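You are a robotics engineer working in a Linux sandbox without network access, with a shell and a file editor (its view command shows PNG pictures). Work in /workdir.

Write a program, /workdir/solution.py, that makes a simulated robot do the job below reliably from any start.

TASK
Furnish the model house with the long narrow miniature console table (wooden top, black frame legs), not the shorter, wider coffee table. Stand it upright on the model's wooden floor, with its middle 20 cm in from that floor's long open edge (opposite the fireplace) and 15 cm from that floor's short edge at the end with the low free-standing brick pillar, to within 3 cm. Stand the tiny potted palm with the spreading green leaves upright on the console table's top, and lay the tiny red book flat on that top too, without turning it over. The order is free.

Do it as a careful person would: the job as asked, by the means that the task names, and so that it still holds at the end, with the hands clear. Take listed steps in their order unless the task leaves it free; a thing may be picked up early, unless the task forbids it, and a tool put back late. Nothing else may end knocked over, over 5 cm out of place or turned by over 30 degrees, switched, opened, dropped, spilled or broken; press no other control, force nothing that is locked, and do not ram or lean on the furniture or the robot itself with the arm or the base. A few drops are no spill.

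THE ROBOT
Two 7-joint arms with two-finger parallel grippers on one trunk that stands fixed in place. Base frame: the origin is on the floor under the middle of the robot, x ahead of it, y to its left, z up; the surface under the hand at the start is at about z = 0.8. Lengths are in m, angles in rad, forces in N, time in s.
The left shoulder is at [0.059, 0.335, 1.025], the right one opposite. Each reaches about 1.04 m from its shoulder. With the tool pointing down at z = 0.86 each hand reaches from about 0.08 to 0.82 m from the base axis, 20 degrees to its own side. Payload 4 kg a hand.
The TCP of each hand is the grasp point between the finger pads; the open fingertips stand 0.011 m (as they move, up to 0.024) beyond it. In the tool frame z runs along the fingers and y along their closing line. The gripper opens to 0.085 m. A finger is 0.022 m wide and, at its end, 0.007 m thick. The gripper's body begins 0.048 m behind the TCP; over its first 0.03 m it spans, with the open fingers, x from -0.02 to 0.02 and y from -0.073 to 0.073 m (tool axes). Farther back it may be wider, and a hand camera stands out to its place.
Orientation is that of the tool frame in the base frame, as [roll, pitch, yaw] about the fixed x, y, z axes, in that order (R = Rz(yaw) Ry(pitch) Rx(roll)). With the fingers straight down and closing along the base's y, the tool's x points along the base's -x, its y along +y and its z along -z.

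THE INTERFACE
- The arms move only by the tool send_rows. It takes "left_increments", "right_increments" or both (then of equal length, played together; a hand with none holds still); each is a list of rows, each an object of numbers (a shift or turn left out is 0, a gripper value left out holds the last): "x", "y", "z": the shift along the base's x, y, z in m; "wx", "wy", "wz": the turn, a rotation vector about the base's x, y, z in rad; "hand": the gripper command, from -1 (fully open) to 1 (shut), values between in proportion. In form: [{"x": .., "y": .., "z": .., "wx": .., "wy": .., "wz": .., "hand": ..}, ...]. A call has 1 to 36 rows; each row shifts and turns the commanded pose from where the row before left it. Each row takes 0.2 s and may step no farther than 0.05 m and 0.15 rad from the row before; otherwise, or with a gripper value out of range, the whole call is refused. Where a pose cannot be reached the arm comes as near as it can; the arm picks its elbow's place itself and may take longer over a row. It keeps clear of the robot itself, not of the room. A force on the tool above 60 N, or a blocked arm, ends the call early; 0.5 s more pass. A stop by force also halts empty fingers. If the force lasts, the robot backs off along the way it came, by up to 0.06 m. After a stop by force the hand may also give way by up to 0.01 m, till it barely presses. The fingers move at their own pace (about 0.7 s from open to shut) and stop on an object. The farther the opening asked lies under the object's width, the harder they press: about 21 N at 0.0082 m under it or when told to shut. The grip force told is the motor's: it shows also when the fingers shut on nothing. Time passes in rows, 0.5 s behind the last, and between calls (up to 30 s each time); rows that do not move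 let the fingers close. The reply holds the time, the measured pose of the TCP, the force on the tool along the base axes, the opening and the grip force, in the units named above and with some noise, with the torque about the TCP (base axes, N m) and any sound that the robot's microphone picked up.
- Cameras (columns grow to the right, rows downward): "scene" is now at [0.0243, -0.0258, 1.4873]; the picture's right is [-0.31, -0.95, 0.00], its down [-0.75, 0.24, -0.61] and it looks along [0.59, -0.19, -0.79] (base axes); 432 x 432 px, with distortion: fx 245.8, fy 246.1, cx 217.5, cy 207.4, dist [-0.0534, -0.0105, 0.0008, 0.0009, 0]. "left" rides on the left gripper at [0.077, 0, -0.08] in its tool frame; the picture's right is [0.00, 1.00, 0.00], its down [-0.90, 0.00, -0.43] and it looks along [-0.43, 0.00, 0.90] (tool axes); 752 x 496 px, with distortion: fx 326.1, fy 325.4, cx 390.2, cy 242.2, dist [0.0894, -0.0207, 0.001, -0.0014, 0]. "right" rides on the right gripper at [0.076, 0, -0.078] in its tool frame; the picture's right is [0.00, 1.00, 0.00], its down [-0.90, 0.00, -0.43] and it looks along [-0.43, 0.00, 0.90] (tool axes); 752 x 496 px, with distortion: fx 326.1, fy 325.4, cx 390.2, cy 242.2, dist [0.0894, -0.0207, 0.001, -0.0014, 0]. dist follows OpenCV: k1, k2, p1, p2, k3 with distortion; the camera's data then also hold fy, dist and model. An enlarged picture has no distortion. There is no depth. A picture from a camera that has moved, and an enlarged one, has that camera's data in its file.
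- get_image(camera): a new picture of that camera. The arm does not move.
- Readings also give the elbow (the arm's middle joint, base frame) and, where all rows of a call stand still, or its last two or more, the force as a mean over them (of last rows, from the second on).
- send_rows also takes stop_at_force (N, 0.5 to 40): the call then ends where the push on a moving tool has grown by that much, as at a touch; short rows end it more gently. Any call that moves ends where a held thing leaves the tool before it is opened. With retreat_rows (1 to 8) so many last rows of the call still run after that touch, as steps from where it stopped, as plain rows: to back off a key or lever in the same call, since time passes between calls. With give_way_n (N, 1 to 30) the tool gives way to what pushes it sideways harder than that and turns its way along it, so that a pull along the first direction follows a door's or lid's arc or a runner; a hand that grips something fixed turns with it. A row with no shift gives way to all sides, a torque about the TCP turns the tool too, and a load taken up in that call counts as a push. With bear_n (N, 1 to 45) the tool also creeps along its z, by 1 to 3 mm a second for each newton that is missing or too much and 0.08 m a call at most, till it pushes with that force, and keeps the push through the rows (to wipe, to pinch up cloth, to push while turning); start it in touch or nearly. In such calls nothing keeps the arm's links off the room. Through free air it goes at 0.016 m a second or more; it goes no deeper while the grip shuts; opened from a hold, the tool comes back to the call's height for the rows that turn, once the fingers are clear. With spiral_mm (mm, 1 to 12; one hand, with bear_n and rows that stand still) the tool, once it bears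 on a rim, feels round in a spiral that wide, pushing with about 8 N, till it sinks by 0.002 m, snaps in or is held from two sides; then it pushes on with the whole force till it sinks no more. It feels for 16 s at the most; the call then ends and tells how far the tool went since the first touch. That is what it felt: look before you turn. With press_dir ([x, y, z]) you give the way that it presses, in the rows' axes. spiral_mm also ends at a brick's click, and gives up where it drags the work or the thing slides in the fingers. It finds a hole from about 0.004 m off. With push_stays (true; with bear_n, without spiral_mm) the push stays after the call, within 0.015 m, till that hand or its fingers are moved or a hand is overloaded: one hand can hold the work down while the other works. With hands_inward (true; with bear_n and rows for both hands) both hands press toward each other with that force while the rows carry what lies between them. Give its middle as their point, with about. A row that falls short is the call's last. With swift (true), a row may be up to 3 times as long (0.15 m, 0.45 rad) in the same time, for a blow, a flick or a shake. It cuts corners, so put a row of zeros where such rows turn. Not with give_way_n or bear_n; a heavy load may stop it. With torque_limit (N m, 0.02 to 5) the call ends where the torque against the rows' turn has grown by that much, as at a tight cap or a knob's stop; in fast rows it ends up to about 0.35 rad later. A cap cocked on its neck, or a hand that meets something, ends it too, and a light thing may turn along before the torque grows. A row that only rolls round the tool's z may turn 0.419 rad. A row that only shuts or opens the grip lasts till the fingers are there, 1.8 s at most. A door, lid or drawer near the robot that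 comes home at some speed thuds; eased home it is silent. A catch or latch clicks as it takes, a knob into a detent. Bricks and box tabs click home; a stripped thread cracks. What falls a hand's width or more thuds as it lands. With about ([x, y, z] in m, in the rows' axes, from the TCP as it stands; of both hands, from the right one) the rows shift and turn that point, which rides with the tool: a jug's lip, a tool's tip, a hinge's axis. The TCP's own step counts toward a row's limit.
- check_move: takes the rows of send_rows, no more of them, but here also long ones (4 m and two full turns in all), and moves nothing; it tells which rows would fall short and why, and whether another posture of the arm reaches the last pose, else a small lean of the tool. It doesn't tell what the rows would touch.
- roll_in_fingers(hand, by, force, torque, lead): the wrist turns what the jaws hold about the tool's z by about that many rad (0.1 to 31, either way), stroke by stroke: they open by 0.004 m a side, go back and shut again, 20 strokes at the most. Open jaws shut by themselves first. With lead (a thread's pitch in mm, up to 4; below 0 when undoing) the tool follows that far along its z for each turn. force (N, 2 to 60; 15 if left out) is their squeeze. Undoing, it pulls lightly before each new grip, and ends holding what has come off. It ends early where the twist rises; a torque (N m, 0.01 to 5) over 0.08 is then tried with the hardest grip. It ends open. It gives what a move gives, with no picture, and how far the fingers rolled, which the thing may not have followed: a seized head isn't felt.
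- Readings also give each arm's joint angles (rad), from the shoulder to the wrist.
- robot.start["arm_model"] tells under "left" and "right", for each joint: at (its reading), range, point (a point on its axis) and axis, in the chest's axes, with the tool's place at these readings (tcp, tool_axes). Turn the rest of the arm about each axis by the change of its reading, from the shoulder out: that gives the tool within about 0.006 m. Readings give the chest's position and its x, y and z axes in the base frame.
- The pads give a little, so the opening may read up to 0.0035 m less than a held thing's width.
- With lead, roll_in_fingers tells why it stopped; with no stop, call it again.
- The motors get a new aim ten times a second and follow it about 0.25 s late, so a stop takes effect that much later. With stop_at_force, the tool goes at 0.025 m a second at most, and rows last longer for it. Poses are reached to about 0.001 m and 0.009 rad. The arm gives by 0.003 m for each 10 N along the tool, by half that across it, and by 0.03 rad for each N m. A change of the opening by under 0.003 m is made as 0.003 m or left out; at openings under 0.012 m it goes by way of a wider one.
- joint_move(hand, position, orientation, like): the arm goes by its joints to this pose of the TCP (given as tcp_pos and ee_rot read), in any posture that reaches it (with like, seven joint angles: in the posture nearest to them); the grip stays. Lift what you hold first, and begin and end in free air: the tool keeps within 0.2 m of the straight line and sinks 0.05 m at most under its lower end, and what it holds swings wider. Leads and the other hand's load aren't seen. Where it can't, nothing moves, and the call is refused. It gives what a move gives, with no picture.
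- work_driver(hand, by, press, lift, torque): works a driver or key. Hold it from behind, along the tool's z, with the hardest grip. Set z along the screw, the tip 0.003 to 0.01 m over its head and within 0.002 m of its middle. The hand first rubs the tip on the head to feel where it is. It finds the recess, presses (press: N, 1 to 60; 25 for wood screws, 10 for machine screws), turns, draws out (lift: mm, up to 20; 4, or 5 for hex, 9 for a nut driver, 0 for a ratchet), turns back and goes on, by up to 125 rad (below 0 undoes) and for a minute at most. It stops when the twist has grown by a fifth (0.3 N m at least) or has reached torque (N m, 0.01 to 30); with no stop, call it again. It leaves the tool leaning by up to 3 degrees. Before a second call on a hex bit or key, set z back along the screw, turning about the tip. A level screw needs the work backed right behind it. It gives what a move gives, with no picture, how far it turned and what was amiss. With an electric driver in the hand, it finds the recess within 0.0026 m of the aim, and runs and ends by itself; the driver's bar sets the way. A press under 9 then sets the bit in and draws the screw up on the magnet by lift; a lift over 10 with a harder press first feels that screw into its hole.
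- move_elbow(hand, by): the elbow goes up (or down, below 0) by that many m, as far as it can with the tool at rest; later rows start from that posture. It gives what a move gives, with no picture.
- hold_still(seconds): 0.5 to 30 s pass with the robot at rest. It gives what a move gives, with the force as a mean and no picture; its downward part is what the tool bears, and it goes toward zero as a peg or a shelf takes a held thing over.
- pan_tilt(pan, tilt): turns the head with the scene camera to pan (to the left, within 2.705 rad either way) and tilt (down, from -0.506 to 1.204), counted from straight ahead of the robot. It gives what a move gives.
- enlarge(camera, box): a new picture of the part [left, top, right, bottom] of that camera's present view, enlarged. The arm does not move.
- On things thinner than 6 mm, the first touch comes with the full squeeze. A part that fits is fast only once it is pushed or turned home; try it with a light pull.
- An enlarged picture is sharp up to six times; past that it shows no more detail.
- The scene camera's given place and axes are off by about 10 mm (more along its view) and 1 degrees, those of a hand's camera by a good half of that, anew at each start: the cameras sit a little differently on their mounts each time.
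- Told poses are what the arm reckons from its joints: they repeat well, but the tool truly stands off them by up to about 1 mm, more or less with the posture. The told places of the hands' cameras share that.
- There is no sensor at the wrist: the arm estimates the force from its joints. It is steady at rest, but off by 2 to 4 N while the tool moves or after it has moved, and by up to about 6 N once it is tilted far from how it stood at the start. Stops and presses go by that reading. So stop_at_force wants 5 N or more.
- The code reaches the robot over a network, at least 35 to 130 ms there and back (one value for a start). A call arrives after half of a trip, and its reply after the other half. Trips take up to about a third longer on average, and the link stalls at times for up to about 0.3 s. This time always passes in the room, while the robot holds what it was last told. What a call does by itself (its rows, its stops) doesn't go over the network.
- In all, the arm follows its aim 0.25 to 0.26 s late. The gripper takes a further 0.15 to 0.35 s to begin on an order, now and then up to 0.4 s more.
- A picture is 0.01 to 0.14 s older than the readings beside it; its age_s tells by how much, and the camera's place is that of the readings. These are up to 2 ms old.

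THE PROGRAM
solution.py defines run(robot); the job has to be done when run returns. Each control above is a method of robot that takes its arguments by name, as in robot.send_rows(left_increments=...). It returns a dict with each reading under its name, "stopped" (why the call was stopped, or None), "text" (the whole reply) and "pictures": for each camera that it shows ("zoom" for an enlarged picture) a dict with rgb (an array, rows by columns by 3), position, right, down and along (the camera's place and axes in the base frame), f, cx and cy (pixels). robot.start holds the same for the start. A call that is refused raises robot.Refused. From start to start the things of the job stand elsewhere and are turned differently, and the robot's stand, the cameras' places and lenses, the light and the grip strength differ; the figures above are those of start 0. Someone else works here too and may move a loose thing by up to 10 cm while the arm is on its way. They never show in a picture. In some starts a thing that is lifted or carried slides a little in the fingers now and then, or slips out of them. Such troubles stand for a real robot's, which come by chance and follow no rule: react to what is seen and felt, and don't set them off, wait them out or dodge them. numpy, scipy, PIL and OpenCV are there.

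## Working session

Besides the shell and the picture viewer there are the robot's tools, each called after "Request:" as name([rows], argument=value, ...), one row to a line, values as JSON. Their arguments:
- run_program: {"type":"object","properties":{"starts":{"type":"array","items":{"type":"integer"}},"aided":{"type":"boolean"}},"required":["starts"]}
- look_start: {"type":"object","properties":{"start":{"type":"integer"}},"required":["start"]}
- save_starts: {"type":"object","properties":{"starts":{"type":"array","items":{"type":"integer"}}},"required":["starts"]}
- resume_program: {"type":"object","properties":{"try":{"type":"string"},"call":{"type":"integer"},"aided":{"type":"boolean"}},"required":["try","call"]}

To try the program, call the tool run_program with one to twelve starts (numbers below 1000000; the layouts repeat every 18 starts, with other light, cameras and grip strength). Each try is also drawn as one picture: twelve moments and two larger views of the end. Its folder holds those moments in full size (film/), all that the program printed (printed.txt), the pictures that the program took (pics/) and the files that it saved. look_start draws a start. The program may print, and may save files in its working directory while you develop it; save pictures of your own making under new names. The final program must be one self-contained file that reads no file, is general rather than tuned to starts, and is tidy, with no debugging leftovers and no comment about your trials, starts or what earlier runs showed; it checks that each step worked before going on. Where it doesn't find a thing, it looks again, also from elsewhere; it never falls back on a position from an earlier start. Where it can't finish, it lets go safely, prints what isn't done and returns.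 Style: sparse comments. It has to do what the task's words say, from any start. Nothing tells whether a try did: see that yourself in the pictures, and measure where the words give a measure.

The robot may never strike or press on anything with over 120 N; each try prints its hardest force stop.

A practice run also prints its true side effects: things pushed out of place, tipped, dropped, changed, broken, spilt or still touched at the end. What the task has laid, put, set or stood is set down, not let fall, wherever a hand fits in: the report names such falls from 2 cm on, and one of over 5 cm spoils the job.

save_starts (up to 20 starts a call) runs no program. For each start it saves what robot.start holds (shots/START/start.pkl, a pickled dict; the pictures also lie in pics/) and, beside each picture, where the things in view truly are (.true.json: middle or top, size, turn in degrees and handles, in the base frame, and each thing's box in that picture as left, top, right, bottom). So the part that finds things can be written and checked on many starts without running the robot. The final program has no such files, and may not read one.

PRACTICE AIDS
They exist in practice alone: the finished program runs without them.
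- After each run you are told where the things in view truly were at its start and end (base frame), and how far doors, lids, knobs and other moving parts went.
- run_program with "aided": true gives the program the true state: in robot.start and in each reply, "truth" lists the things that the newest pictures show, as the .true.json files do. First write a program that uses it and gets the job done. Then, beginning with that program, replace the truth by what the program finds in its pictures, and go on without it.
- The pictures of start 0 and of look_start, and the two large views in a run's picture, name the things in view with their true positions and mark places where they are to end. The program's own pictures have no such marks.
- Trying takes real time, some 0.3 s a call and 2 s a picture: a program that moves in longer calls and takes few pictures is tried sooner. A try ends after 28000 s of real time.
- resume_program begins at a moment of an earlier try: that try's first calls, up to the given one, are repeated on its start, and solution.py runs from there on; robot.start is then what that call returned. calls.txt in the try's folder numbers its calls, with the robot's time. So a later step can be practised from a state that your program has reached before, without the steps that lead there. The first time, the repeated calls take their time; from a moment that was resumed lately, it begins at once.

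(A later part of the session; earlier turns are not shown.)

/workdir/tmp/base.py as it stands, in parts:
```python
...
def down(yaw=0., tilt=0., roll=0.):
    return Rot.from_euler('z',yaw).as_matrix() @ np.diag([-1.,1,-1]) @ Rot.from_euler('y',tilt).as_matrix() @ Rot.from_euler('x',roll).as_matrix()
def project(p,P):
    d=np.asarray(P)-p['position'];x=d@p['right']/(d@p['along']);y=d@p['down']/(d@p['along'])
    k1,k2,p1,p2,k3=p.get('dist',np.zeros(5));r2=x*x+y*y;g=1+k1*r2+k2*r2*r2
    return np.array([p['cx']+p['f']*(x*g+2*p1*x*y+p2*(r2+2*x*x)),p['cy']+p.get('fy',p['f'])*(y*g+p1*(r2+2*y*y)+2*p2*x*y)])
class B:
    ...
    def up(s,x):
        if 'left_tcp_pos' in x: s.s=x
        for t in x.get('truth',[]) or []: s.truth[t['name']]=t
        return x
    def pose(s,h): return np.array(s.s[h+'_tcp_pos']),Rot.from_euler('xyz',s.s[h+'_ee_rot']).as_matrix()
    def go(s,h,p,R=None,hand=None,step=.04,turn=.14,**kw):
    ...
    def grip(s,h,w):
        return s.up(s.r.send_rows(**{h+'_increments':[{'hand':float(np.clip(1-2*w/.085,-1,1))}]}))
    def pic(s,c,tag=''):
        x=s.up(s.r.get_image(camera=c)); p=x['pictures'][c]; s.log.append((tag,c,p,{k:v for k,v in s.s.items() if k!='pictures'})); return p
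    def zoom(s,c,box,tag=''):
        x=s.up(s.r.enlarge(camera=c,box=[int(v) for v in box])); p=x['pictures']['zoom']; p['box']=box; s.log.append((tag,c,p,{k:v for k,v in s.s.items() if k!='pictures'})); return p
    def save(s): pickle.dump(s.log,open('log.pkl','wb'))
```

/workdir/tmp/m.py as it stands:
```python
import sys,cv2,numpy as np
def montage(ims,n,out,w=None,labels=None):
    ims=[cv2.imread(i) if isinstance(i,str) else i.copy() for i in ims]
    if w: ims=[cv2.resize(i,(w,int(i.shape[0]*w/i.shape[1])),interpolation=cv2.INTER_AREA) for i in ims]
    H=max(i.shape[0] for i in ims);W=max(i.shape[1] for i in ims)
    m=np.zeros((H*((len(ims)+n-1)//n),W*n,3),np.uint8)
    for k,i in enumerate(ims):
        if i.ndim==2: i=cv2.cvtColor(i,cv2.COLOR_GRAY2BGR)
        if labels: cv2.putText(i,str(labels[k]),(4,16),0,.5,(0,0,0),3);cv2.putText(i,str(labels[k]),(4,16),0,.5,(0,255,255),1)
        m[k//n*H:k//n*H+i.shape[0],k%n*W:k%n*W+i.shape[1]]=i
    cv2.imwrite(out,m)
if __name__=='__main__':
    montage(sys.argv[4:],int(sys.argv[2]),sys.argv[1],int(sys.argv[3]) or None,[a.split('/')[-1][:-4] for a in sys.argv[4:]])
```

View /workdir/tmp/v.png

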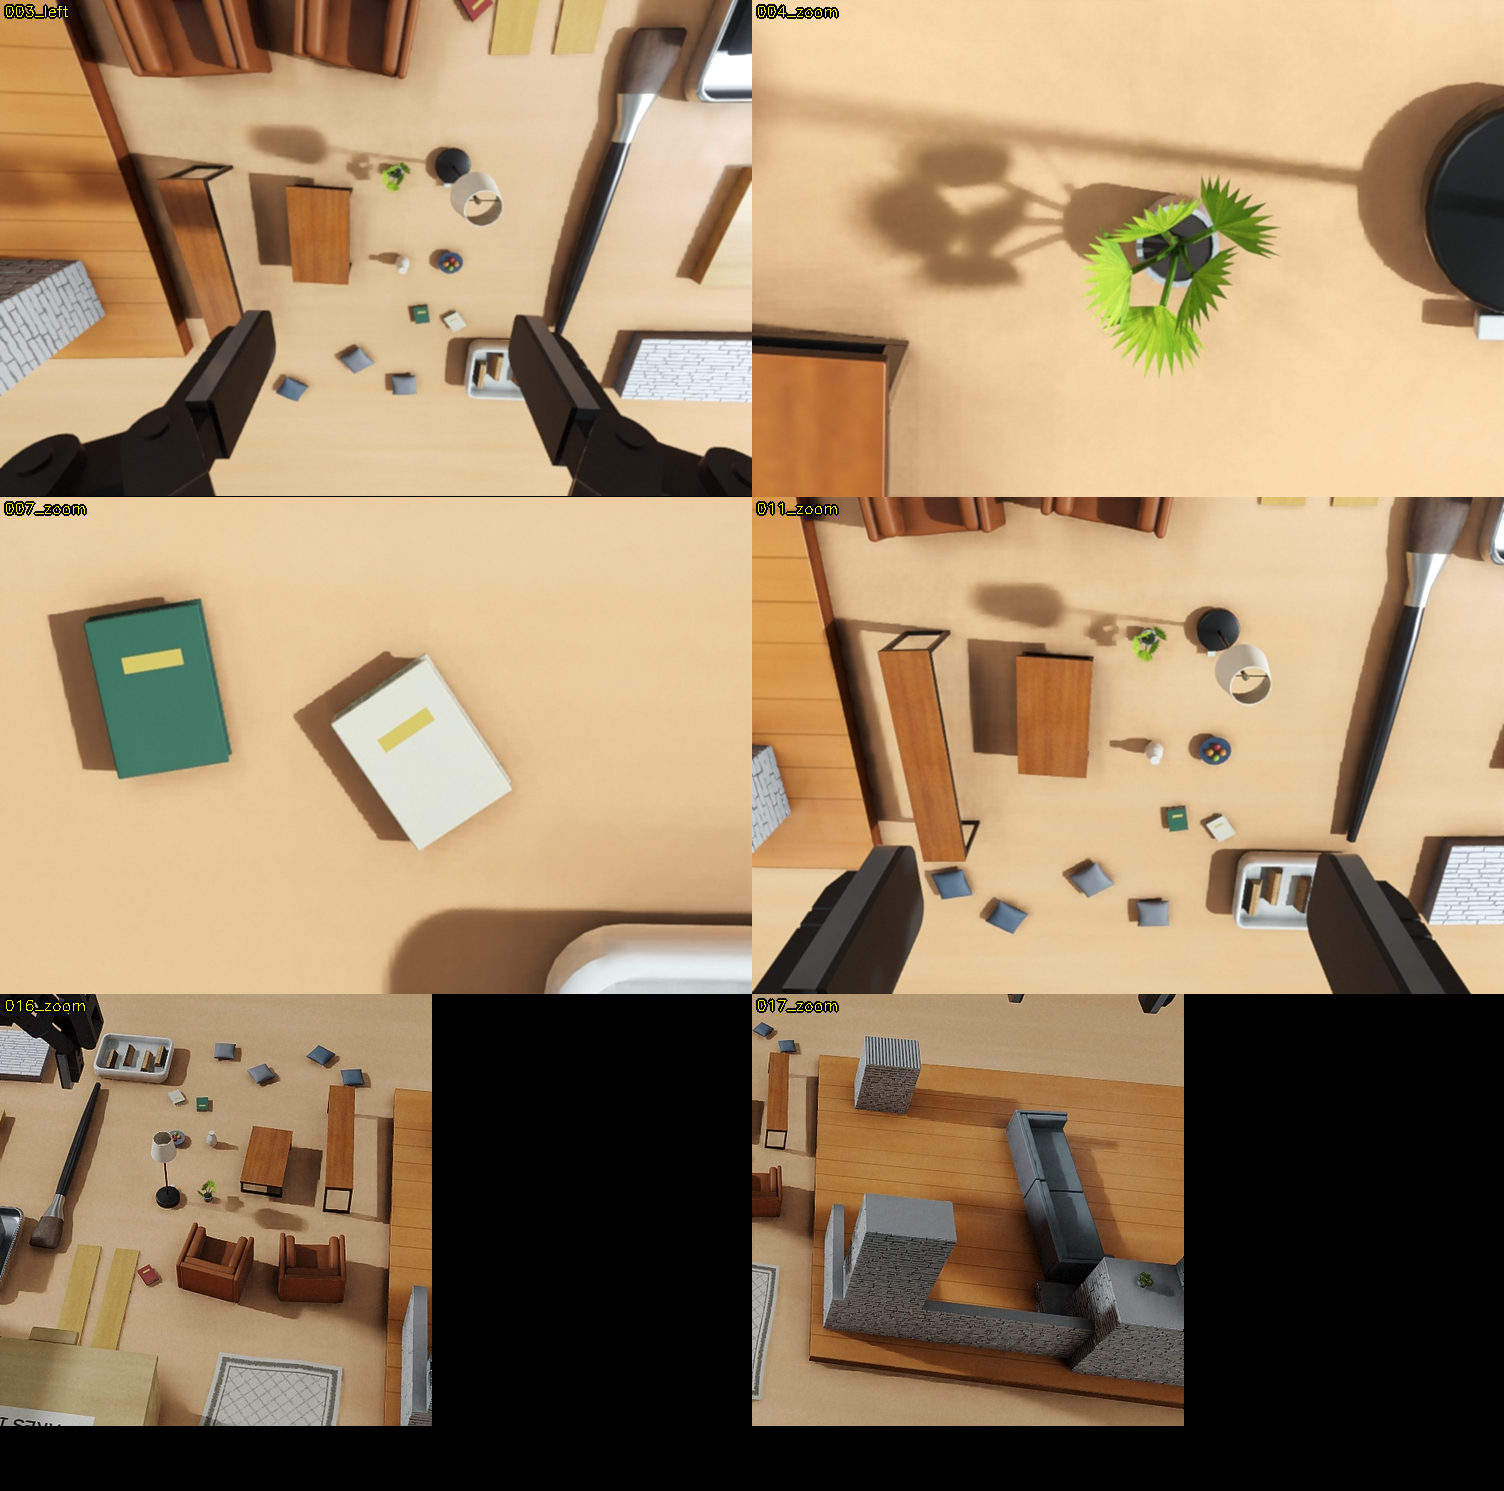

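View /workdir/tmp/v2.png

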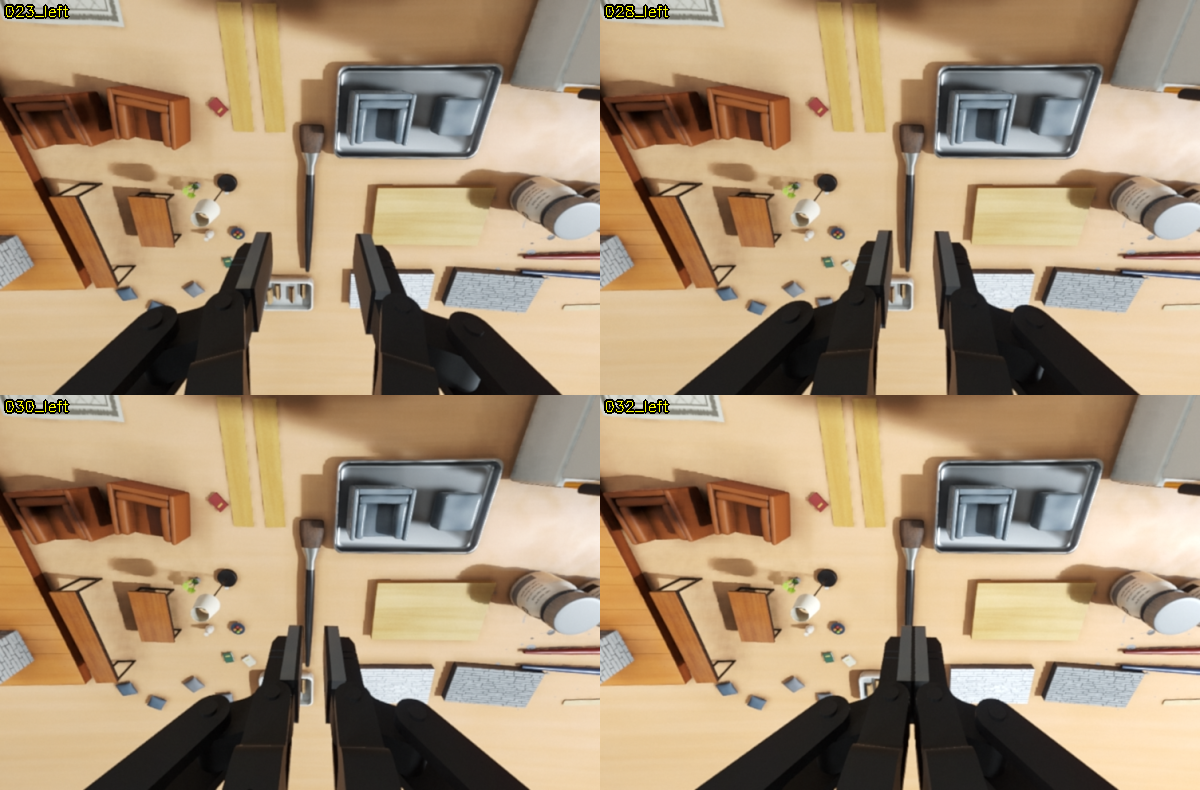

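```bash
cd /workdir; cat tmp/base.py > solution.py; cat >> solution.py <<'E'
def brief(x,h='left'): return [x['t'],x[h+'_tcp_pos'],x[h+'_ee_rot'],x[h+'_contact_force'],x[h+'_width'],x[h+'_gripper_force'],x['stopped']]
def run(robot):
    b=B(robot)
    x=b.go('right',[.42,-.14,1.3]); print(brief(x,'right'),x['right_elbow'])
    x=b.go('right',[.25,-.58,1.3]); print(brief(x,'right'),x['right_elbow'],x['right_joint angles'])
    c=np.array([.517,.291,.811])
    b.up(robot.pan_tilt(pan=.45,tilt=.85))
    # side view of palm
    R=down(-np.pi/2*0,0.)
    x=b.go('left',[c[0]-.06,c[1],.96],down()); 
    R=Rot.from_euler('y',-.7).as_matrix()@down()
    x=b.go('left',[c[0]-.07,c[1],.87],R); print(brief(x))
    p=b.pic('left'); u=project(p,c); b.zoom('left',[u[0]-50,u[1]-50,u[0]+50,u[1]+50])
    b.go('left',[c[0]-.06,c[1],.96],down())
    # touch
    b.go('left',[.68,.1,.93],down())
    for w in [.012,.025,.04]:
        b.grip('left',w)
        b.go('left',[.74,.12,.93],down())
        x=b.go('left',[.74,.12,.83],down()); print(brief(x))
        x=b.go('left',[.74,.12,.815],down(),step=.001,stop_at_force=5); print(w,brief(x)); print(x['text'][:300])
        x=b.up(robot.hold_still(seconds=.5)); print(brief(x))
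        x=b.go('left',[.74,.12,.84],down()); print(brief(x))
    b.go('left',[.7,.12,.95],down())
    b.go('left',[c[0],c[1],.95],down(0),hand=1-2*.03/.085)
    def snap():
        p=b.pic('left'); P,R=b.pose('left'); u=project(p,P+R[:,2]*.018); b.zoom('left',[u[0]-90,u[1]-70,u[0]+90,u[1]+70])
    # closing along x so that the lamp stays beside
    x=b.go('left',[c[0],c[1],.93],down(-np.pi/2+.3)); print(brief(x),x['left_joint angles'])
    x=b.go('left',[c[0],c[1],.86]); print(brief(x))
    x=b.go('left',[c[0],c[1],.8265],step=.004,stop_at_force=6); print(brief(x)); snap()
    for w in [.024,.02,.016,.012,.009,.006]:
        x=b.grip('left',w); print(w,brief(x)); 
        if w in(.02,.012,.006): snap()
        print([t for t in b.truth.values() if 'palm' in t['name']])
        if x['left_gripper_force']>3: break
    x=b.go('left',[c[0],c[1],.95],step=.01); print(brief(x)); snap()
    print([t for t in b.truth.values() if 'palm' in t['name']])
    x=b.go('left',[c[0],c[1],.827],step=.01); print(brief(x))
    x=b.grip('left',.028); snap()
    x=b.go('left',[c[0],c[1],.95],step=.01); print(brief(x))
    x=b.go('left',[.45,.25,1.15],down())
    b.up(robot.pan_tilt(pan=.15,tilt=.55))
    R=Rot.from_euler('x',-np.pi/2).as_matrix()@down()
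    x=b.go('left',[.42,.0,1.25],R); print(brief(x))
    cam=b.pic('scene')['position']; d=np.array([.42,0,1.25])-cam; a=np.arctan2(-d[2],d[0])
    for r in [a,a+np.pi/2]:
        x=b.go('left',[.42,.0,1.25],Rot.from_euler('y',r).as_matrix()@R); print(brief(x))
        p=b.pic('scene'); u=project(p,[.42,.07,1.25]); b.zoom('scene',[u[0]-75,u[1]-75,u[0]+75,u[1]+75],'grip')
    b.save()
E
```

```text
(no output)
```

Request:
run_program(starts=[2], aided=true)

```text
start 2: the program ran to its end; ended at 108 s after 69 calls; force stops 0; side effects: none; picture: runs/003_start2/film.png
truly, at the start (base frame, m): miniature console table middle [0.557, 0.082, 0.818], turned 92.0 degrees; model right room floor top [0.435, -0.05, 0.812], turned 90.0 degrees; miniature potted palm middle [0.517, 0.291, 0.811], turned 74.0 degrees; miniature console top top [0.557, 0.082, 0.837], turned 92.0 degrees; miniature book middle [0.473, 0.162, 0.802], turned -39.0 degrees; miniature box tree middle [0.303, -0.213, 0.928], turned 90.0 degrees; miniature grey sofa middle [0.456, -0.205, 0.832], turned 94.0 degrees; miniature floor lamp middle [0.495, 0.25, 0.841], turned 90.0 degrees; model house middle [0.45, -0.31, 1.006], turned 90.0 degrees; miniature log middle [0.313, -0.22, 0.844], turned 90.0 degrees; miniature log middle [0.311, -0.228, 0.847], turned 90.0 degrees; miniature log middle [0.31, -0.235, 0.844], turned 90.0 degrees; miniature log middle [0.313, -0.234, 0.835], turned 90.0 degrees; soft dusting brush middle [0.525, 0.346, 0.805], turned 179.0 degrees; miniature armchair middle [0.42, 0.195, 0.818], turned 170.0 degrees; resin armchair print middle [0.415, 0.411, 0.822], turned -180.0 degrees
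truly, at the end (base frame, m): miniature console table middle [0.557, 0.082, 0.818], turned 92.0 degrees; model right room floor top [0.435, -0.05, 0.812], turned 90.0 degrees; miniature potted palm middle [0.517, 0.291, 0.811], turned 74.0 degrees; miniature console top top [0.557, 0.082, 0.837], turned 92.0 degrees; miniature book middle [0.473, 0.162, 0.802], turned -39.0 degrees; miniature box tree middle [0.303, -0.213, 0.928], turned 90.0 degrees; model house middle [0.45, -0.31, 1.006], turned 90.0 degrees; miniature armchair middle [0.425, 0.115, 0.818], turned -175.0 degrees
truly, parts that move: keep box lid turns from 0 (shut) to 105 (open) degrees: -0 at the start, -0 to -0 on the way, -0 at the end; miniature lamp switch slides from 0 (shut) to 4 (open) mm: 0 at the start, 0 to 0 on the way, 0 at the end
 0.821]}]
0.02 [85.8, [0.5206, 0.2823, 0.9044], [3.084, -0.014, 2.025], [0.1, 0.8, 0.5], 0.0196, 0.0, None]
[{'name': 'miniature potted palm', 'centre': [0.517, 0.291, 0.811], 'size': [0.021, 0.017, 0.021], 'yaw': 74.0, 'tilt': 0, 'foot_top_z': [0.8, 0.821]}]
0.016 [87.1, [0.5197, 0.2818, 0.9043], [3.082, -0.014, 2.024], [0.4, 0.9, 0.2], 0.0156, 0.1, None]
[{'name': 'miniature potted palm', 'centre': [0.517, 0.291, 0.811], 'size': [0.021, 0.017, 0.021], 'yaw': 74.0, 'tilt': 0, 'foot_top_z': [0.8, 0.821]}]
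0.012 [88.4, [0.5201, 0.2817, 0.9042], [3.082, -0.014, 2.024], [0.5, 0.7, 0.1], 0.0116, 0.1, None]
[{'name': 'miniature potted palm', 'centre': [0.517, 0.291, 0.811], 'size': [0.021, 0.017, 0.021], 'yaw': 74.0, 'tilt': 0, 'foot_top_z': [0.8, 0.821]}]
0.009 [89.8, [0.5201, 0.2816, 0.9039], [3.082, -0.014, 2.024], [0.6, 0.3, -0.1], 0.0084, 0.1, None]
[{'name': 'miniature potted palm', 'centre': [0.517, 0.291, 0.811], 'size': [0.021, 0.017, 0.021], 'yaw': 74.0, 'tilt': 0, 'foot_top_z': [0.8, 0.821]}]
0.006 [91.1, [0.52, 0.2815, 0.9039], [3.082, -0.014, 2.024], [0.6, 0.4, -0.1], 0.0055, 0.1, None]
[{'name': 'miniature potted palm', 'centre': [0.517, 0.291, 0.811], 'size': [0.021, 0.017, 0.021], 'yaw': 74.0, 'tilt': 0, 'foot_top_z': [0.8, 0.821]}]
[92.8, [0.5169, 0.2906, 0.9496], [3.082, -0.014, 2.024], [-0.2, 0.6, -0.3], 0.0055, 0.0, None]
[{'name': 'miniature potted palm', 'centre': [0.517, 0.291, 0.811], 'size': [0.021, 0.017, 0.021], 'yaw': 74.0, 'tilt': 0, 'foot_top_z': [0.8, 0.821]}]
STOP stopped in row 4 (left hand): the arm was blocked (upper arm on something outside); the commanded pose is now the measured one
[94.2, [0.5167, 0.2873, 0.9279], [3.072, -0.017, 2.014], [0.4, -0.3, -1.1], 0.0055, 0.1, 'stopped in row 4 (left hand): the arm was blocked (upper arm on something outside); the commanded pose is now the measured one']
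[96.6, [0.5171, 0.2908, 0.9491], [3.072, -0.016, 2.014], [0.8, -0.1, 0.7], 0.0283, 0.0, None]
STOP stopped in row 12 (left hand): the arm was blocked (upper arm on something outside); the commanded pose is now the measured one
[103.6, [0.419, -0.0016, 1.2528], [-1.578, 0.012, -3.137], [0.4, 2.3, -0.1], 0.0283, 0.0, 'stopped in row 12 (left hand): the arm was blocked (upper arm on something outside); the commanded pose is now the measured one']
[105.2, [0.4216, 0.0005, 1.2493], [-1.567, -0.635, -3.14], [0.4, 1.5, 0.6], 0.0283, 0.1, None]
[108.2, [0.4201, 0.001, 1.2502], [1.569, -0.949, -0.002], [-0.4, 2.5, 0.5], 0.0283, 0.1, None]
```

```bash
cd /workdir; grep -v "^\[{" runs/003_start2/printed.txt | cut -c1-330; python3 -c "
import pickle
for t,c,p,s in pickle.load(open('runs/003_start2/log.pkl','rb')): print(s['t'],s['left_tcp_pos'],s['left_elbow'],s['left_joint angles'])"; ls runs/003_start2/pics/*.png
```

```text
[2.9, [0.4231, -0.1388, 1.2613], [3.138, 0.004, 3.142], [-0.3, 0.3, -1.8], 0.0851, 0.0, None] [0.1779, -0.2751, 1.4249]
[7.5, [0.3328, -0.3698, 1.2807], [3.134, 0.016, -3.142], [0.5, 2.3, -1.5], 0.0851, 0.0, None] [0.0529, -0.3991, 1.44] [-1.492, 0.178, -1.662, 1.086, 0.195, 2.049, 3.065]
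[12.3, [0.4491, 0.2906, 0.8853], [3.14, 0.581, 3.138], [-0.2, 2.0, 0.5], 0.0851, 0.0, None]
[20.1, [0.6614, 0.1217, 0.9285], [-3.14, 0.0, -3.133], [-0.2, 0.1, 0.8], 0.0116, 0.1, None]
0.012 [50.3, [0.7431, 0.1598, 0.8334], [-3.084, 0.033, -3.005], [0.4, 1.6, -0.4], 0.0116, 0.0, None]
t: 50.3
left_tcp_pos: [0.7431, 0.1598, 0.8334]
left_ee_rot: [-3.084, 0.033, -3.005]
left_contact_force: [0.4, 1.6, -0.4]
left_wrist_torque: [-0.31, -0.04, -0.11]
left_width: 0.0116
left_gripper_force: 0.0
left_joint angles: [3.058, -1.395, 1.632, 0.677, 1.391, 1.606, 2.409]
left_elbow: [0.4732, 0.35
[51.3, [0.7432, 0.1597, 0.8334], [-3.084, 0.033, -3.005], [0.8, 1.5, -0.4], 0.0116, 0.0, None]
[52.1, [0.7432, 0.1598, 0.8334], [-3.084, 0.033, -3.005], [0.7, 1.5, -0.4], 0.0116, 0.0, None]
[54.7, [0.7419, 0.1586, 0.8357], [-3.082, 0.033, -3.006], [-0.2, 0.7, 1.1], 0.0249, 0.1, None]
0.025 [58.3, [0.7434, 0.1592, 0.8321], [-3.088, 0.038, -3.005], [1.0, -0.1, 0.6], 0.0249, 0.0, None]
t: 58.3
left_tcp_pos: [0.7434, 0.1592, 0.8321]
left_ee_rot: [-3.088, 0.038, -3.005]
left_contact_force: [1.0, -0.1, 0.6]
left_wrist_torque: [-0.07, 0.09, -0.02]
left_width: 0.0249
left_gripper_force: 0.0
left_joint angles: [3.06, -1.414, 1.574, 0.684, 1.456, 1.625, 2.398]
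left_elbow: [0.474, 0.3519,
[59.3, [0.7434, 0.1592, 0.832], [-3.088, 0.038, -3.005], [1.0, 0.1, 0.7], 0.0249, 0.0, None]
[60.1, [0.7434, 0.1592, 0.832], [-3.088, 0.038, -3.005], [1.0, 0.0, 0.7], 0.0249, 0.0, None]
[62.7, [0.7425, 0.1585, 0.8344], [-3.088, 0.038, -3.014], [0.1, -0.2, 0.5], 0.0395, 0.0, None]
0.04 [72.6, [0.7412, 0.1552, 0.8241], [-3.098, 0.044, -3.028], [0.5, -1.0, 3.4], 0.0395, 0.0, None]
t: 72.6
left_tcp_pos: [0.7412, 0.1552, 0.8241]
left_ee_rot: [-3.098, 0.044, -3.028]
left_contact_force: [0.5, -1.0, 3.4]
left_wrist_torque: [0.1, -0.02, -0.07]
left_width: 0.0395
left_gripper_force: 0.0
left_joint angles: [3.06, -1.424, 1.578, 0.709, 1.466, 1.616, 2.398]
left_elbow: [0.4749, 0.3519,
[73.6, [0.7413, 0.1552, 0.824], [-3.098, 0.044, -3.03], [0.9, -1.1, 3.6], 0.0395, 0.0, None]
[74.4, [0.7413, 0.1552, 0.824], [-3.098, 0.044, -3.03], [0.9, -1.2, 3.6], 0.0395, 0.1, None]
STOP stopped in row 10 (left hand): the arm was blocked; the commanded pose is now the measured one
[80.2, [0.5185, 0.2914, 0.9369], [3.135, -0.005, 2.056], [0.7, 0.8, 1.1], 0.0296, 0.1, 'stopped in row 10 (left hand): the arm was blocked; the commanded pose is now the measured one'] [2.543, -1.36, 1.141, 1.656, 1.309, 1.974, 3.072]
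STOP stopped in row 2 (left hand): the arm was blocked (upper arm on something outside); the commanded pose is now the measured one
[81.1, [0.5198, 0.2854, 0.9193], [3.108, -0.006, 2.04], [0.0, -1.1, -0.1], 0.0296, 0.0, 'stopped in row 2 (left hand): the arm was blocked (upper arm on something outside); the commanded pose is now the measured one']
STOP stopped in row 8 (left hand): the arm was blocked (upper arm on something outside); the commanded pose is now the measured one
[83.2, [0.5199, 0.2819, 0.9041], [3.081, -0.014, 2.024], [0.7, 1.2, -0.1], 0.0296, 0.0, 'stopped in row 8 (left hand): the arm was blocked (upper arm on something outside); the commanded pose is now the measured one']
0.024 [84.5, [0.5204, 0.282, 0.9046], [3.086, -0.014, 2.025], [0.0, 1.0, 0.4], 0.0236, 0.0, None]
0.02 [85.8, [0.5206, 0.2823, 0.9044], [3.084, -0.014, 2.025], [0.1, 0.8, 0.5], 0.0196, 0.0, None]
0.016 [87.1, [0.5197, 0.2818, 0.9043], [3.082, -0.014, 2.024], [0.4, 0.9, 0.2], 0.0156, 0.1, None]
0.012 [88.4, [0.5201, 0.2817, 0.9042], [3.082, -0.014, 2.024], [0.5, 0.7, 0.1], 0.0116, 0.1, None]
0.009 [89.8, [0.5201, 0.2816, 0.9039], [3.082, -0.014, 2.024], [0.6, 0.3, -0.1], 0.0084, 0.1, None]
0.006 [91.1, [0.52, 0.2815, 0.9039], [3.082, -0.014, 2.024], [0.6, 0.4, -0.1], 0.0055, 0.1, None]
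[92.8, [0.5169, 0.2906, 0.9496], [3.082, -0.014, 2.024], [-0.2, 0.6, -0.3], 0.0055, 0.0, None]
STOP stopped in row 4 (left hand): the arm was blocked (upper arm on something outside); the commanded pose is now the measured one
[94.2, [0.5167, 0.2873, 0.9279], [3.072, -0.017, 2.014], [0.4, -0.3, -1.1], 0.0055, 0.1, 'stopped in row 4 (left hand): the arm was blocked (upper arm on something outside); the commanded pose is now the measured one']
[96.6, [0.5171, 0.2908, 0.9491], [3.072, -0.016, 2.014], [0.8, -0.1, 0.7], 0.0283, 0.0, None]
STOP stopped in row 12 (left hand): the arm was blocked (upper arm on something outside); the commanded pose is now the measured one
[103.6, [0.419, -0.0016, 1.2528], [-1.578, 0.012, -3.137], [0.4, 2.3, -0.1], 0.0283, 0.0, 'stopped in row 12 (left hand): the arm was blocked (upper arm on something outside); the commanded pose is now the measured one']
[105.2, [0.4216, 0.0005, 1.2493], [-1.567, -0.635, -3.14], [0.4, 1.5, 0.6], 0.0283, 0.1, None]
[108.2, [0.4201, 0.001, 1.2502], [1.569, -0.949, -0.002], [-0.4, 2.5, 0.5], 0.0283, 0.1, None]
12.3 [0.4491, 0.2906, 0.8853] [0.25, 0.534, 1.3403] [2.276, -0.738, 1.655, 2.529, 1.796, 0.941, 1.239]
12.3 [0.4491, 0.2906, 0.8853] [0.25, 0.534, 1.3403] [2.276, -0.738, 1.655, 2.529, 1.796, 0.941, 1.239]
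83.2 [0.5199, 0.2819, 0.9041] [0.4041, 0.5529, 1.12] [2.545, -1.356, 1.239, 1.744, 1.354, 1.871, 3.056]
83.2 [0.5199, 0.2819, 0.9041] [0.4041, 0.5529, 1.12] [2.545, -1.356, 1.239, 1.744, 1.354, 1.871, 3.056]
85.8 [0.5206, 0.2823, 0.9044] [0.4041, 0.5529, 1.12] [2.543, -1.356, 1.239, 1.738, 1.353, 1.873, 3.061]
85.8 [0.5206, 0.2823, 0.9044] [0.4041, 0.5529, 1.12] [2.543, -1.356, 1.239, 1.738, 1.353, 1.873, 3.061]
88.4 [0.5201, 0.2817, 0.9042] [0.4041, 0.5529, 1.12] [2.545, -1.356, 1.239, 1.742, 1.353, 1.871, 3.056]
88.4 [0.5201, 0.2817, 0.9042] [0.4041, 0.5529, 1.12] [2.545, -1.356, 1.239, 1.742, 1.353, 1.871, 3.056]
91.1 [0.52, 0.2815, 0.9039] [0.4041, 0.5521, 1.12] [2.545, -1.356, 1.241, 1.744, 1.354, 1.871, 3.054]
91.1 [0.52, 0.2815, 0.9039] [0.4041, 0.5521, 1.12] [2.545, -1.356, 1.241, 1.744, 1.354, 1.871, 3.054]
92.8 [0.5169, 0.2906, 0.9496] [0.41, 0.544, 1.1171] [2.571, -1.363, 1.086, 1.682, 1.347, 2.035, 3.06]
92.8 [0.5169, 0.2906, 0.9496] [0.41, 0.544, 1.1171] [2.571, -1.363, 1.086, 1.682, 1.347, 2.035, 3.06]
95.4 [0.5175, 0.2877, 0.928] [0.407, 0.549, 1.1169] [2.555, -1.363, 1.152, 1.724, 1.356, 1.965, 3.06]
95.4 [0.5175, 0.2877, 0.928] [0.407, 0.549, 1.1169] [2.555, -1.363, 1.152, 1.724, 1.356, 1.965, 3.06]
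103.6 [0.419, -0.0016, 1.2528] [0.3569, 0.6, 1.1529] [2.382, -1.274, 1.08, 1.962, 0.485, 0.379, 2.154]
105.2 [0.4216, 0.0005, 1.2493] [0.343, 0.605, 1.1711] [2.347, -1.229, 1.148, 1.967, 0.206, 0.344, 1.78]
105.2 [0.4216, 0.0005, 1.2493] [0.343, 0.605, 1.1711] [2.347, -1.229, 1.148, 1.967, 0.206, 0.344, 1.78]
108.2 [0.4201, 0.001, 1.2502] [0.302, 0.6008, 1.2381] [2.271, -1.054, 1.307, 1.965, -0.529, 0.403, 0.901]
108.2 [0.4201, 0.001, 1.2502] [0.302, 0.6008, 1.2381] [2.271, -1.054, 1.307, 1.965, -0.529, 0.403, 0.901]
runs/003_start2/pics/000_left.png
runs/003_start2/pics/000_right.png
runs/003_start2/pics/000_scene.png
runs/003_start2/pics/007_left.png
runs/003_start2/pics/008_zoom.png
runs/003_start2/pics/050_left.png
runs/003_start2/pics/051_zoom.png
runs/003_start2/pics/054_left.png
runs/003_start2/pics/055_zoom.png
runs/003_start2/pics/059_left.png
runs/003_start2/pics/060_zoom.png
runs/003_start2/pics/063_left.png
runs/003_start2/pics/064_zoom.png
runs/003_start2/pics/066_left.png
runs/003_start2/pics/067_zoom.png
runs/003_start2/pics/071_left.png
runs/003_start2/pics/072_zoom.png
runs/003_start2/pics/078_scene.png
runs/003_start2/pics/080_scene.png
runs/003_start2/pics/081_zoom.png
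runs/003_start2/pics/083_scene.png
runs/003_start2/pics/084_zoom.png
```

View /workdir/runs/003_start2/film.png

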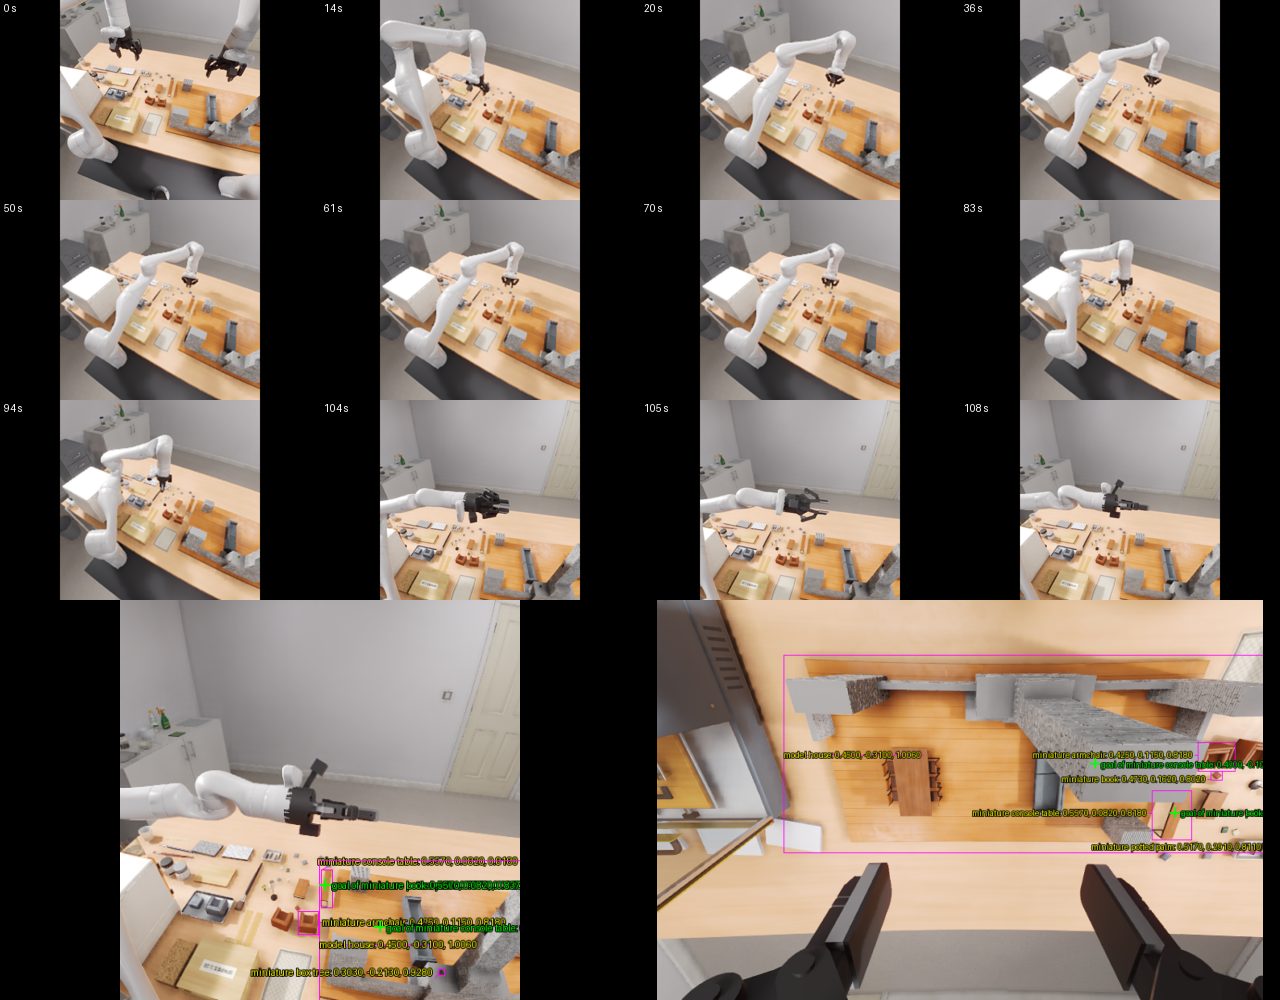

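```bash
cd /workdir; python3 -c "
import pickle
for i in range(18):
    s=pickle.load(open(f'shots/{i}/start.pkl','rb'));print(i,s['left_joint angles'],s['left_elbow'],s['left_ee_rot'],'|',s['right_joint angles'],s['right_elbow'])
for i in range(18):
    s=pickle.load(open(f'shots/{i}/start.pkl','rb'))
    import numpy as np
    from scipy.spatial.transform import Rotation as Rot
    p=s['pictures']['left'];R=Rot.from_euler('xyz',s['left_ee_rot']).as_matrix()
    print(i,np.round(R.T@(p['position']-s['left_tcp_pos']),4),np.round(R.T@p['along'],3),np.round(R.T@p['right'],3),p['f'],p['fy'],p['cx'],p['cy'],p['dist'],p['rgb'].shape,s['pictures']['scene']['rgb'].shape,s['pictures']['scene']['f'])
"; P=runs/003_start2/pics; python3 tmp/m.py tmp/v.png 2 752 $P/007_left.png $P/008_zoom.png $P/081_zoom.png $P/084_zoom.png
```

```text
0 [-0.119, 0.332, -0.424, 1.487, 0.138, 1.354, 2.826] [0.1929, 0.3521, 1.423] [-3.142, -0.002, -3.14] | [0.061, 0.333, -0.602, 1.367, 0.185, 1.497, 2.492] [0.194, -0.328, 1.424]
1 [-0.585, 0.433, -1.049, 1.55, 0.379, 1.381, 2.644] [0.1981, 0.4321, 1.4091] [3.141, 0.0, 3.141] | [0.117, 0.347, -0.553, 1.372, 0.18, 1.471, 2.482] [0.1999, -0.32, 1.4222]
2 [2.304, -0.691, 1.375, 1.422, 0.698, 1.81, 2.351] [0.244, 0.5178, 1.3531] [-3.142, 0.0, -3.14] | [0.094, 0.321, -0.557, 1.3, 0.168, 1.566, 2.512] [0.19, -0.3239, 1.425]
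3 [-0.091, 0.209, -0.564, 1.545, 0.113, 1.421, 2.663] [0.1439, 0.344, 1.4369] [-3.141, 0.0, -3.142] | [-0.061, 0.288, -0.679, 1.346, 0.18, 1.571, 2.543] [0.175, -0.3439, 1.4292]
4 [-0.728, 0.569, -1.449, 1.431, 0.565, 1.623, 2.475] [0.2178, 0.485, 1.383] [-3.141, 0.0, -3.14] | [-0.194, 0.325, -0.852, 1.47, 0.241, 1.457, 2.484] [0.1859, -0.3619, 1.4251]
5 [2.264, -0.726, 1.372, 1.541, 0.719, 1.723, 2.318] [0.2431, 0.535, 1.344] [-3.142, 0.002, -3.14] | [0.393, 0.393, -0.293, 1.164, 0.112, 1.6, 2.48] [0.209, -0.274, 1.414]
6 [-0.147, 0.175, -0.564, 1.578, 0.094, 1.415, 2.716] [0.128, 0.3459, 1.44] [3.141, 0.0, -3.14] | [0.178, 0.37, -0.503, 1.384, 0.176, 1.433, 2.464] [0.208, -0.3101, 1.4179]
7 [-0.684, 0.579, -1.381, 1.494, 0.567, 1.531, 2.456] [0.228, 0.4802, 1.38] [-3.14, 0.002, -3.141] | [0.051, 0.389, -0.663, 1.452, 0.241, 1.381, 2.419] [0.2161, -0.3291, 1.415]
8 [2.306, -0.634, 1.559, 1.562, 0.634, 1.583, 2.403] [0.232, 0.5029, 1.3679] [-3.14, 0.002, -3.14] | [0.222, 0.342, -0.435, 1.278, 0.141, 1.552, 2.506] [0.1968, -0.305, 1.4221]
9 [-0.719, 0.562, -1.326, 1.595, 0.552, 1.419, 2.484] [0.2178, 0.4819, 1.3839] [-3.142, 0.0, -3.14] | [0.351, 0.407, -0.344, 1.319, 0.133, 1.438, 2.456] [0.2159, -0.279, 1.412]
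10 [2.215, -0.595, 1.244, 1.625, 0.567, 1.705, 2.194] [0.207, 0.509, 1.376] [-3.14, 0.0, -3.14] | [0.208, 0.353, -0.447, 1.363, 0.15, 1.461, 2.494] [0.2011, -0.3059, 1.4212]
11 [2.253, -0.543, 1.321, 1.573, 0.531, 1.693, 2.243] [0.2019, 0.488, 1.388] [-3.14, 0.002, 3.141] | [0.066, 0.311, -0.559, 1.381, 0.162, 1.496, 2.527] [0.185, -0.328, 1.4269]
12 [0.223, 0.569, 0.777, 1.286, -0.391, 1.438, -2.621] [0.2859, 0.2861, 1.3769] [-3.141, 0.0, -3.141] | [0.284, 0.372, -0.389, 1.306, 0.14, 1.491, 2.482] [0.2061, -0.2931, 1.4179]
13 [-0.667, 0.374, -1.1, 1.442, 0.333, 1.525, 2.723] [0.171, 0.4291, 1.419] [3.141, 0.0, -3.142] | [-0.318, 0.339, -0.983, 1.534, 0.283, 1.419, 2.461] [0.1861, -0.3799, 1.423]
14 [-0.063, 0.318, -0.688, 1.497, 0.202, 1.4, 2.506] [0.187, 0.345, 1.4261] [-3.142, 0.0, -3.14] | [-0.62, 0.538, -1.23, 1.543, 0.51, 1.424, 2.503] [0.226, -0.46, 1.3887]
15 [-0.38, 0.499, -0.993, 1.412, 0.417, 1.45, 2.536] [0.239, 0.411, 1.3969] [-3.141, 0.002, -3.142] | [-0.197, 0.276, -0.806, 1.389, 0.199, 1.557, 2.55] [0.1669, -0.359, 1.431]
16 [-0.218, 0.283, -0.471, 1.489, 0.129, 1.403, 2.883] [0.1711, 0.3611, 1.4301] [-3.141, -0.002, -3.14] | [-0.054, 0.55, -0.728, 1.285, 0.36, 1.438, 2.496] [0.2752, -0.349, 1.3859]
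17 [-0.253, 0.419, -0.689, 1.511, 0.271, 1.309, 2.679] [0.2201, 0.3781, 1.411] [3.141, 0.002, 3.14] | [-0.035, 0.304, -0.679, 1.326, 0.188, 1.578, 2.522] [0.1821, -0.341, 1.4282]
0 [ 0.0772  0.0012 -0.08  ] [-0.43   0.001  0.903] [-0.001  1.    -0.001] 326.1 325.4 390.2 242.2 [ 0.0894 -0.0207  0.001  -0.0014  0.    ] (496, 752, 3) (432, 432, 3) 245.8
1 [ 0.0777  0.0006 -0.08  ] [-0.43  -0.     0.903] [-0.  1.  0.] 326.1 325.4 390.2 242.2 [ 0.0894 -0.0207  0.001  -0.0014  0.    ] (496, 752, 3) (432, 432, 3) 243.6
2 [ 0.0773  0.0009 -0.0801] [-0.43  -0.001  0.903] [0.001 1.    0.002] 326.1 325.4 390.2 242.2 [ 0.0894 -0.0207  0.001  -0.0014  0.    ] (496, 752, 3) (432, 432, 3) 254.5
3 [ 0.0753  0.0011 -0.0749] [-0.432  0.003  0.902] [ 0.001  1.    -0.003] 326.1 325.4 390.2 242.2 [ 0.0894 -0.0207  0.001  -0.0014  0.    ] (496, 752, 3) (432, 432, 3) 243.9
4 [ 0.0775  0.001  -0.08  ] [-0.43  -0.     0.903] [-0.001  1.    -0.   ] 326.1 325.4 390.2 242.2 [ 0.0894 -0.0207  0.001  -0.0014  0.    ] (496, 752, 3) (432, 432, 3) 244.2
5 [ 0.0773  0.0008 -0.0801] [-0.43  -0.002  0.903] [0.001 1.    0.003] 326.1 325.4 390.2 242.2 [ 0.0894 -0.0207  0.001  -0.0014  0.    ] (496, 752, 3) (432, 432, 3) 245.2
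6 [ 0.0773  0.0009 -0.0802] [-0.43  -0.002  0.903] [0.    1.    0.002] 326.1 325.4 390.2 242.2 [ 0.0894 -0.0207  0.001  -0.0014  0.    ] (496, 752, 3) (432, 432, 3) 243.8
7 [ 0.0775  0.0009 -0.08  ] [-0.431  0.001  0.903] [ 0.001  1.    -0.   ] 326.1 325.4 390.2 242.2 [ 0.0894 -0.0207  0.001  -0.0014  0.    ] (496, 752, 3) (432, 432, 3) 244.5
8 [ 0.0775  0.0009 -0.08  ] [-0.429 -0.001  0.903] [-0.001  1.    -0.   ] 326.1 325.4 390.2 242.2 [ 0.0894 -0.0207  0.001  -0.0014  0.    ] (496, 752, 3) (432, 432, 3) 245.6
9 [ 0.0775  0.001  -0.0799] [-0.43  -0.001  0.903] [-0.002  1.     0.001] 326.1 325.4 390.2 242.2 [ 0.0894 -0.0207  0.001  -0.0014  0.    ] (496, 752, 3) (432, 432, 3) 245.2
10 [ 0.0776  0.0008 -0.0802] [-0.432  0.001  0.902] [-0.     1.    -0.001] 326.1 325.4 390.2 242.2 [ 0.0894 -0.0207  0.001  -0.0014  0.    ] (496, 752, 3) (432, 432, 3) 244.7
11 [ 0.0774  0.001  -0.0803] [-0.43   0.001  0.903] [ 0.002  1.    -0.001] 326.1 325.4 390.2 242.2 [ 0.0894 -0.0207  0.001  -0.0014  0.    ] (496, 752, 3) (432, 432, 3) 245.6
12 [ 0.0776  0.0004 -0.0798] [-0.43  -0.     0.903] [-0.001  1.     0.   ] 326.1 325.4 390.2 242.2 [ 0.0894 -0.0207  0.001  -0.0014  0.    ] (496, 752, 3) (432, 432, 3) 244.6
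13 [ 0.0774  0.0008 -0.0801] [-0.432 -0.     0.902] [-0.  1.  0.] 326.1 325.4 390.2 242.2 [ 0.0894 -0.0207  0.001  -0.0014  0.    ] (496, 752, 3) (432, 432, 3) 245.4
14 [ 0.0773  0.001  -0.0801] [-0.428 -0.001  0.903] [0.001 1.    0.001] 326.1 325.4 390.2 242.2 [ 0.0894 -0.0207  0.001  -0.0014  0.    ] (496, 752, 3) (432, 432, 3) 258.0
15 [ 0.0778  0.0008 -0.0801] [-0.431 -0.001  0.902] [0.001 1.    0.001] 326.1 325.4 390.2 242.2 [ 0.0894 -0.0207  0.001  -0.0014  0.    ] (496, 752, 3) (432, 432, 3) 244.1
16 [ 0.0775  0.0007 -0.0798] [-0.43  -0.001  0.903] [-0.002  1.     0.   ] 326.1 325.4 390.2 242.2 [ 0.0894 -0.0207  0.001  -0.0014  0.    ] (496, 752, 3) (432, 432, 3) 245.6
17 [ 0.0775  0.0009 -0.0801] [-0.429  0.001  0.903] [ 0.001  1.    -0.   ] 326.1 325.4 390.2 242.2 [ 0.0894 -0.0207  0.001  -0.0014  0.    ] (496, 752, 3) (432, 432, 3) 251.1
```

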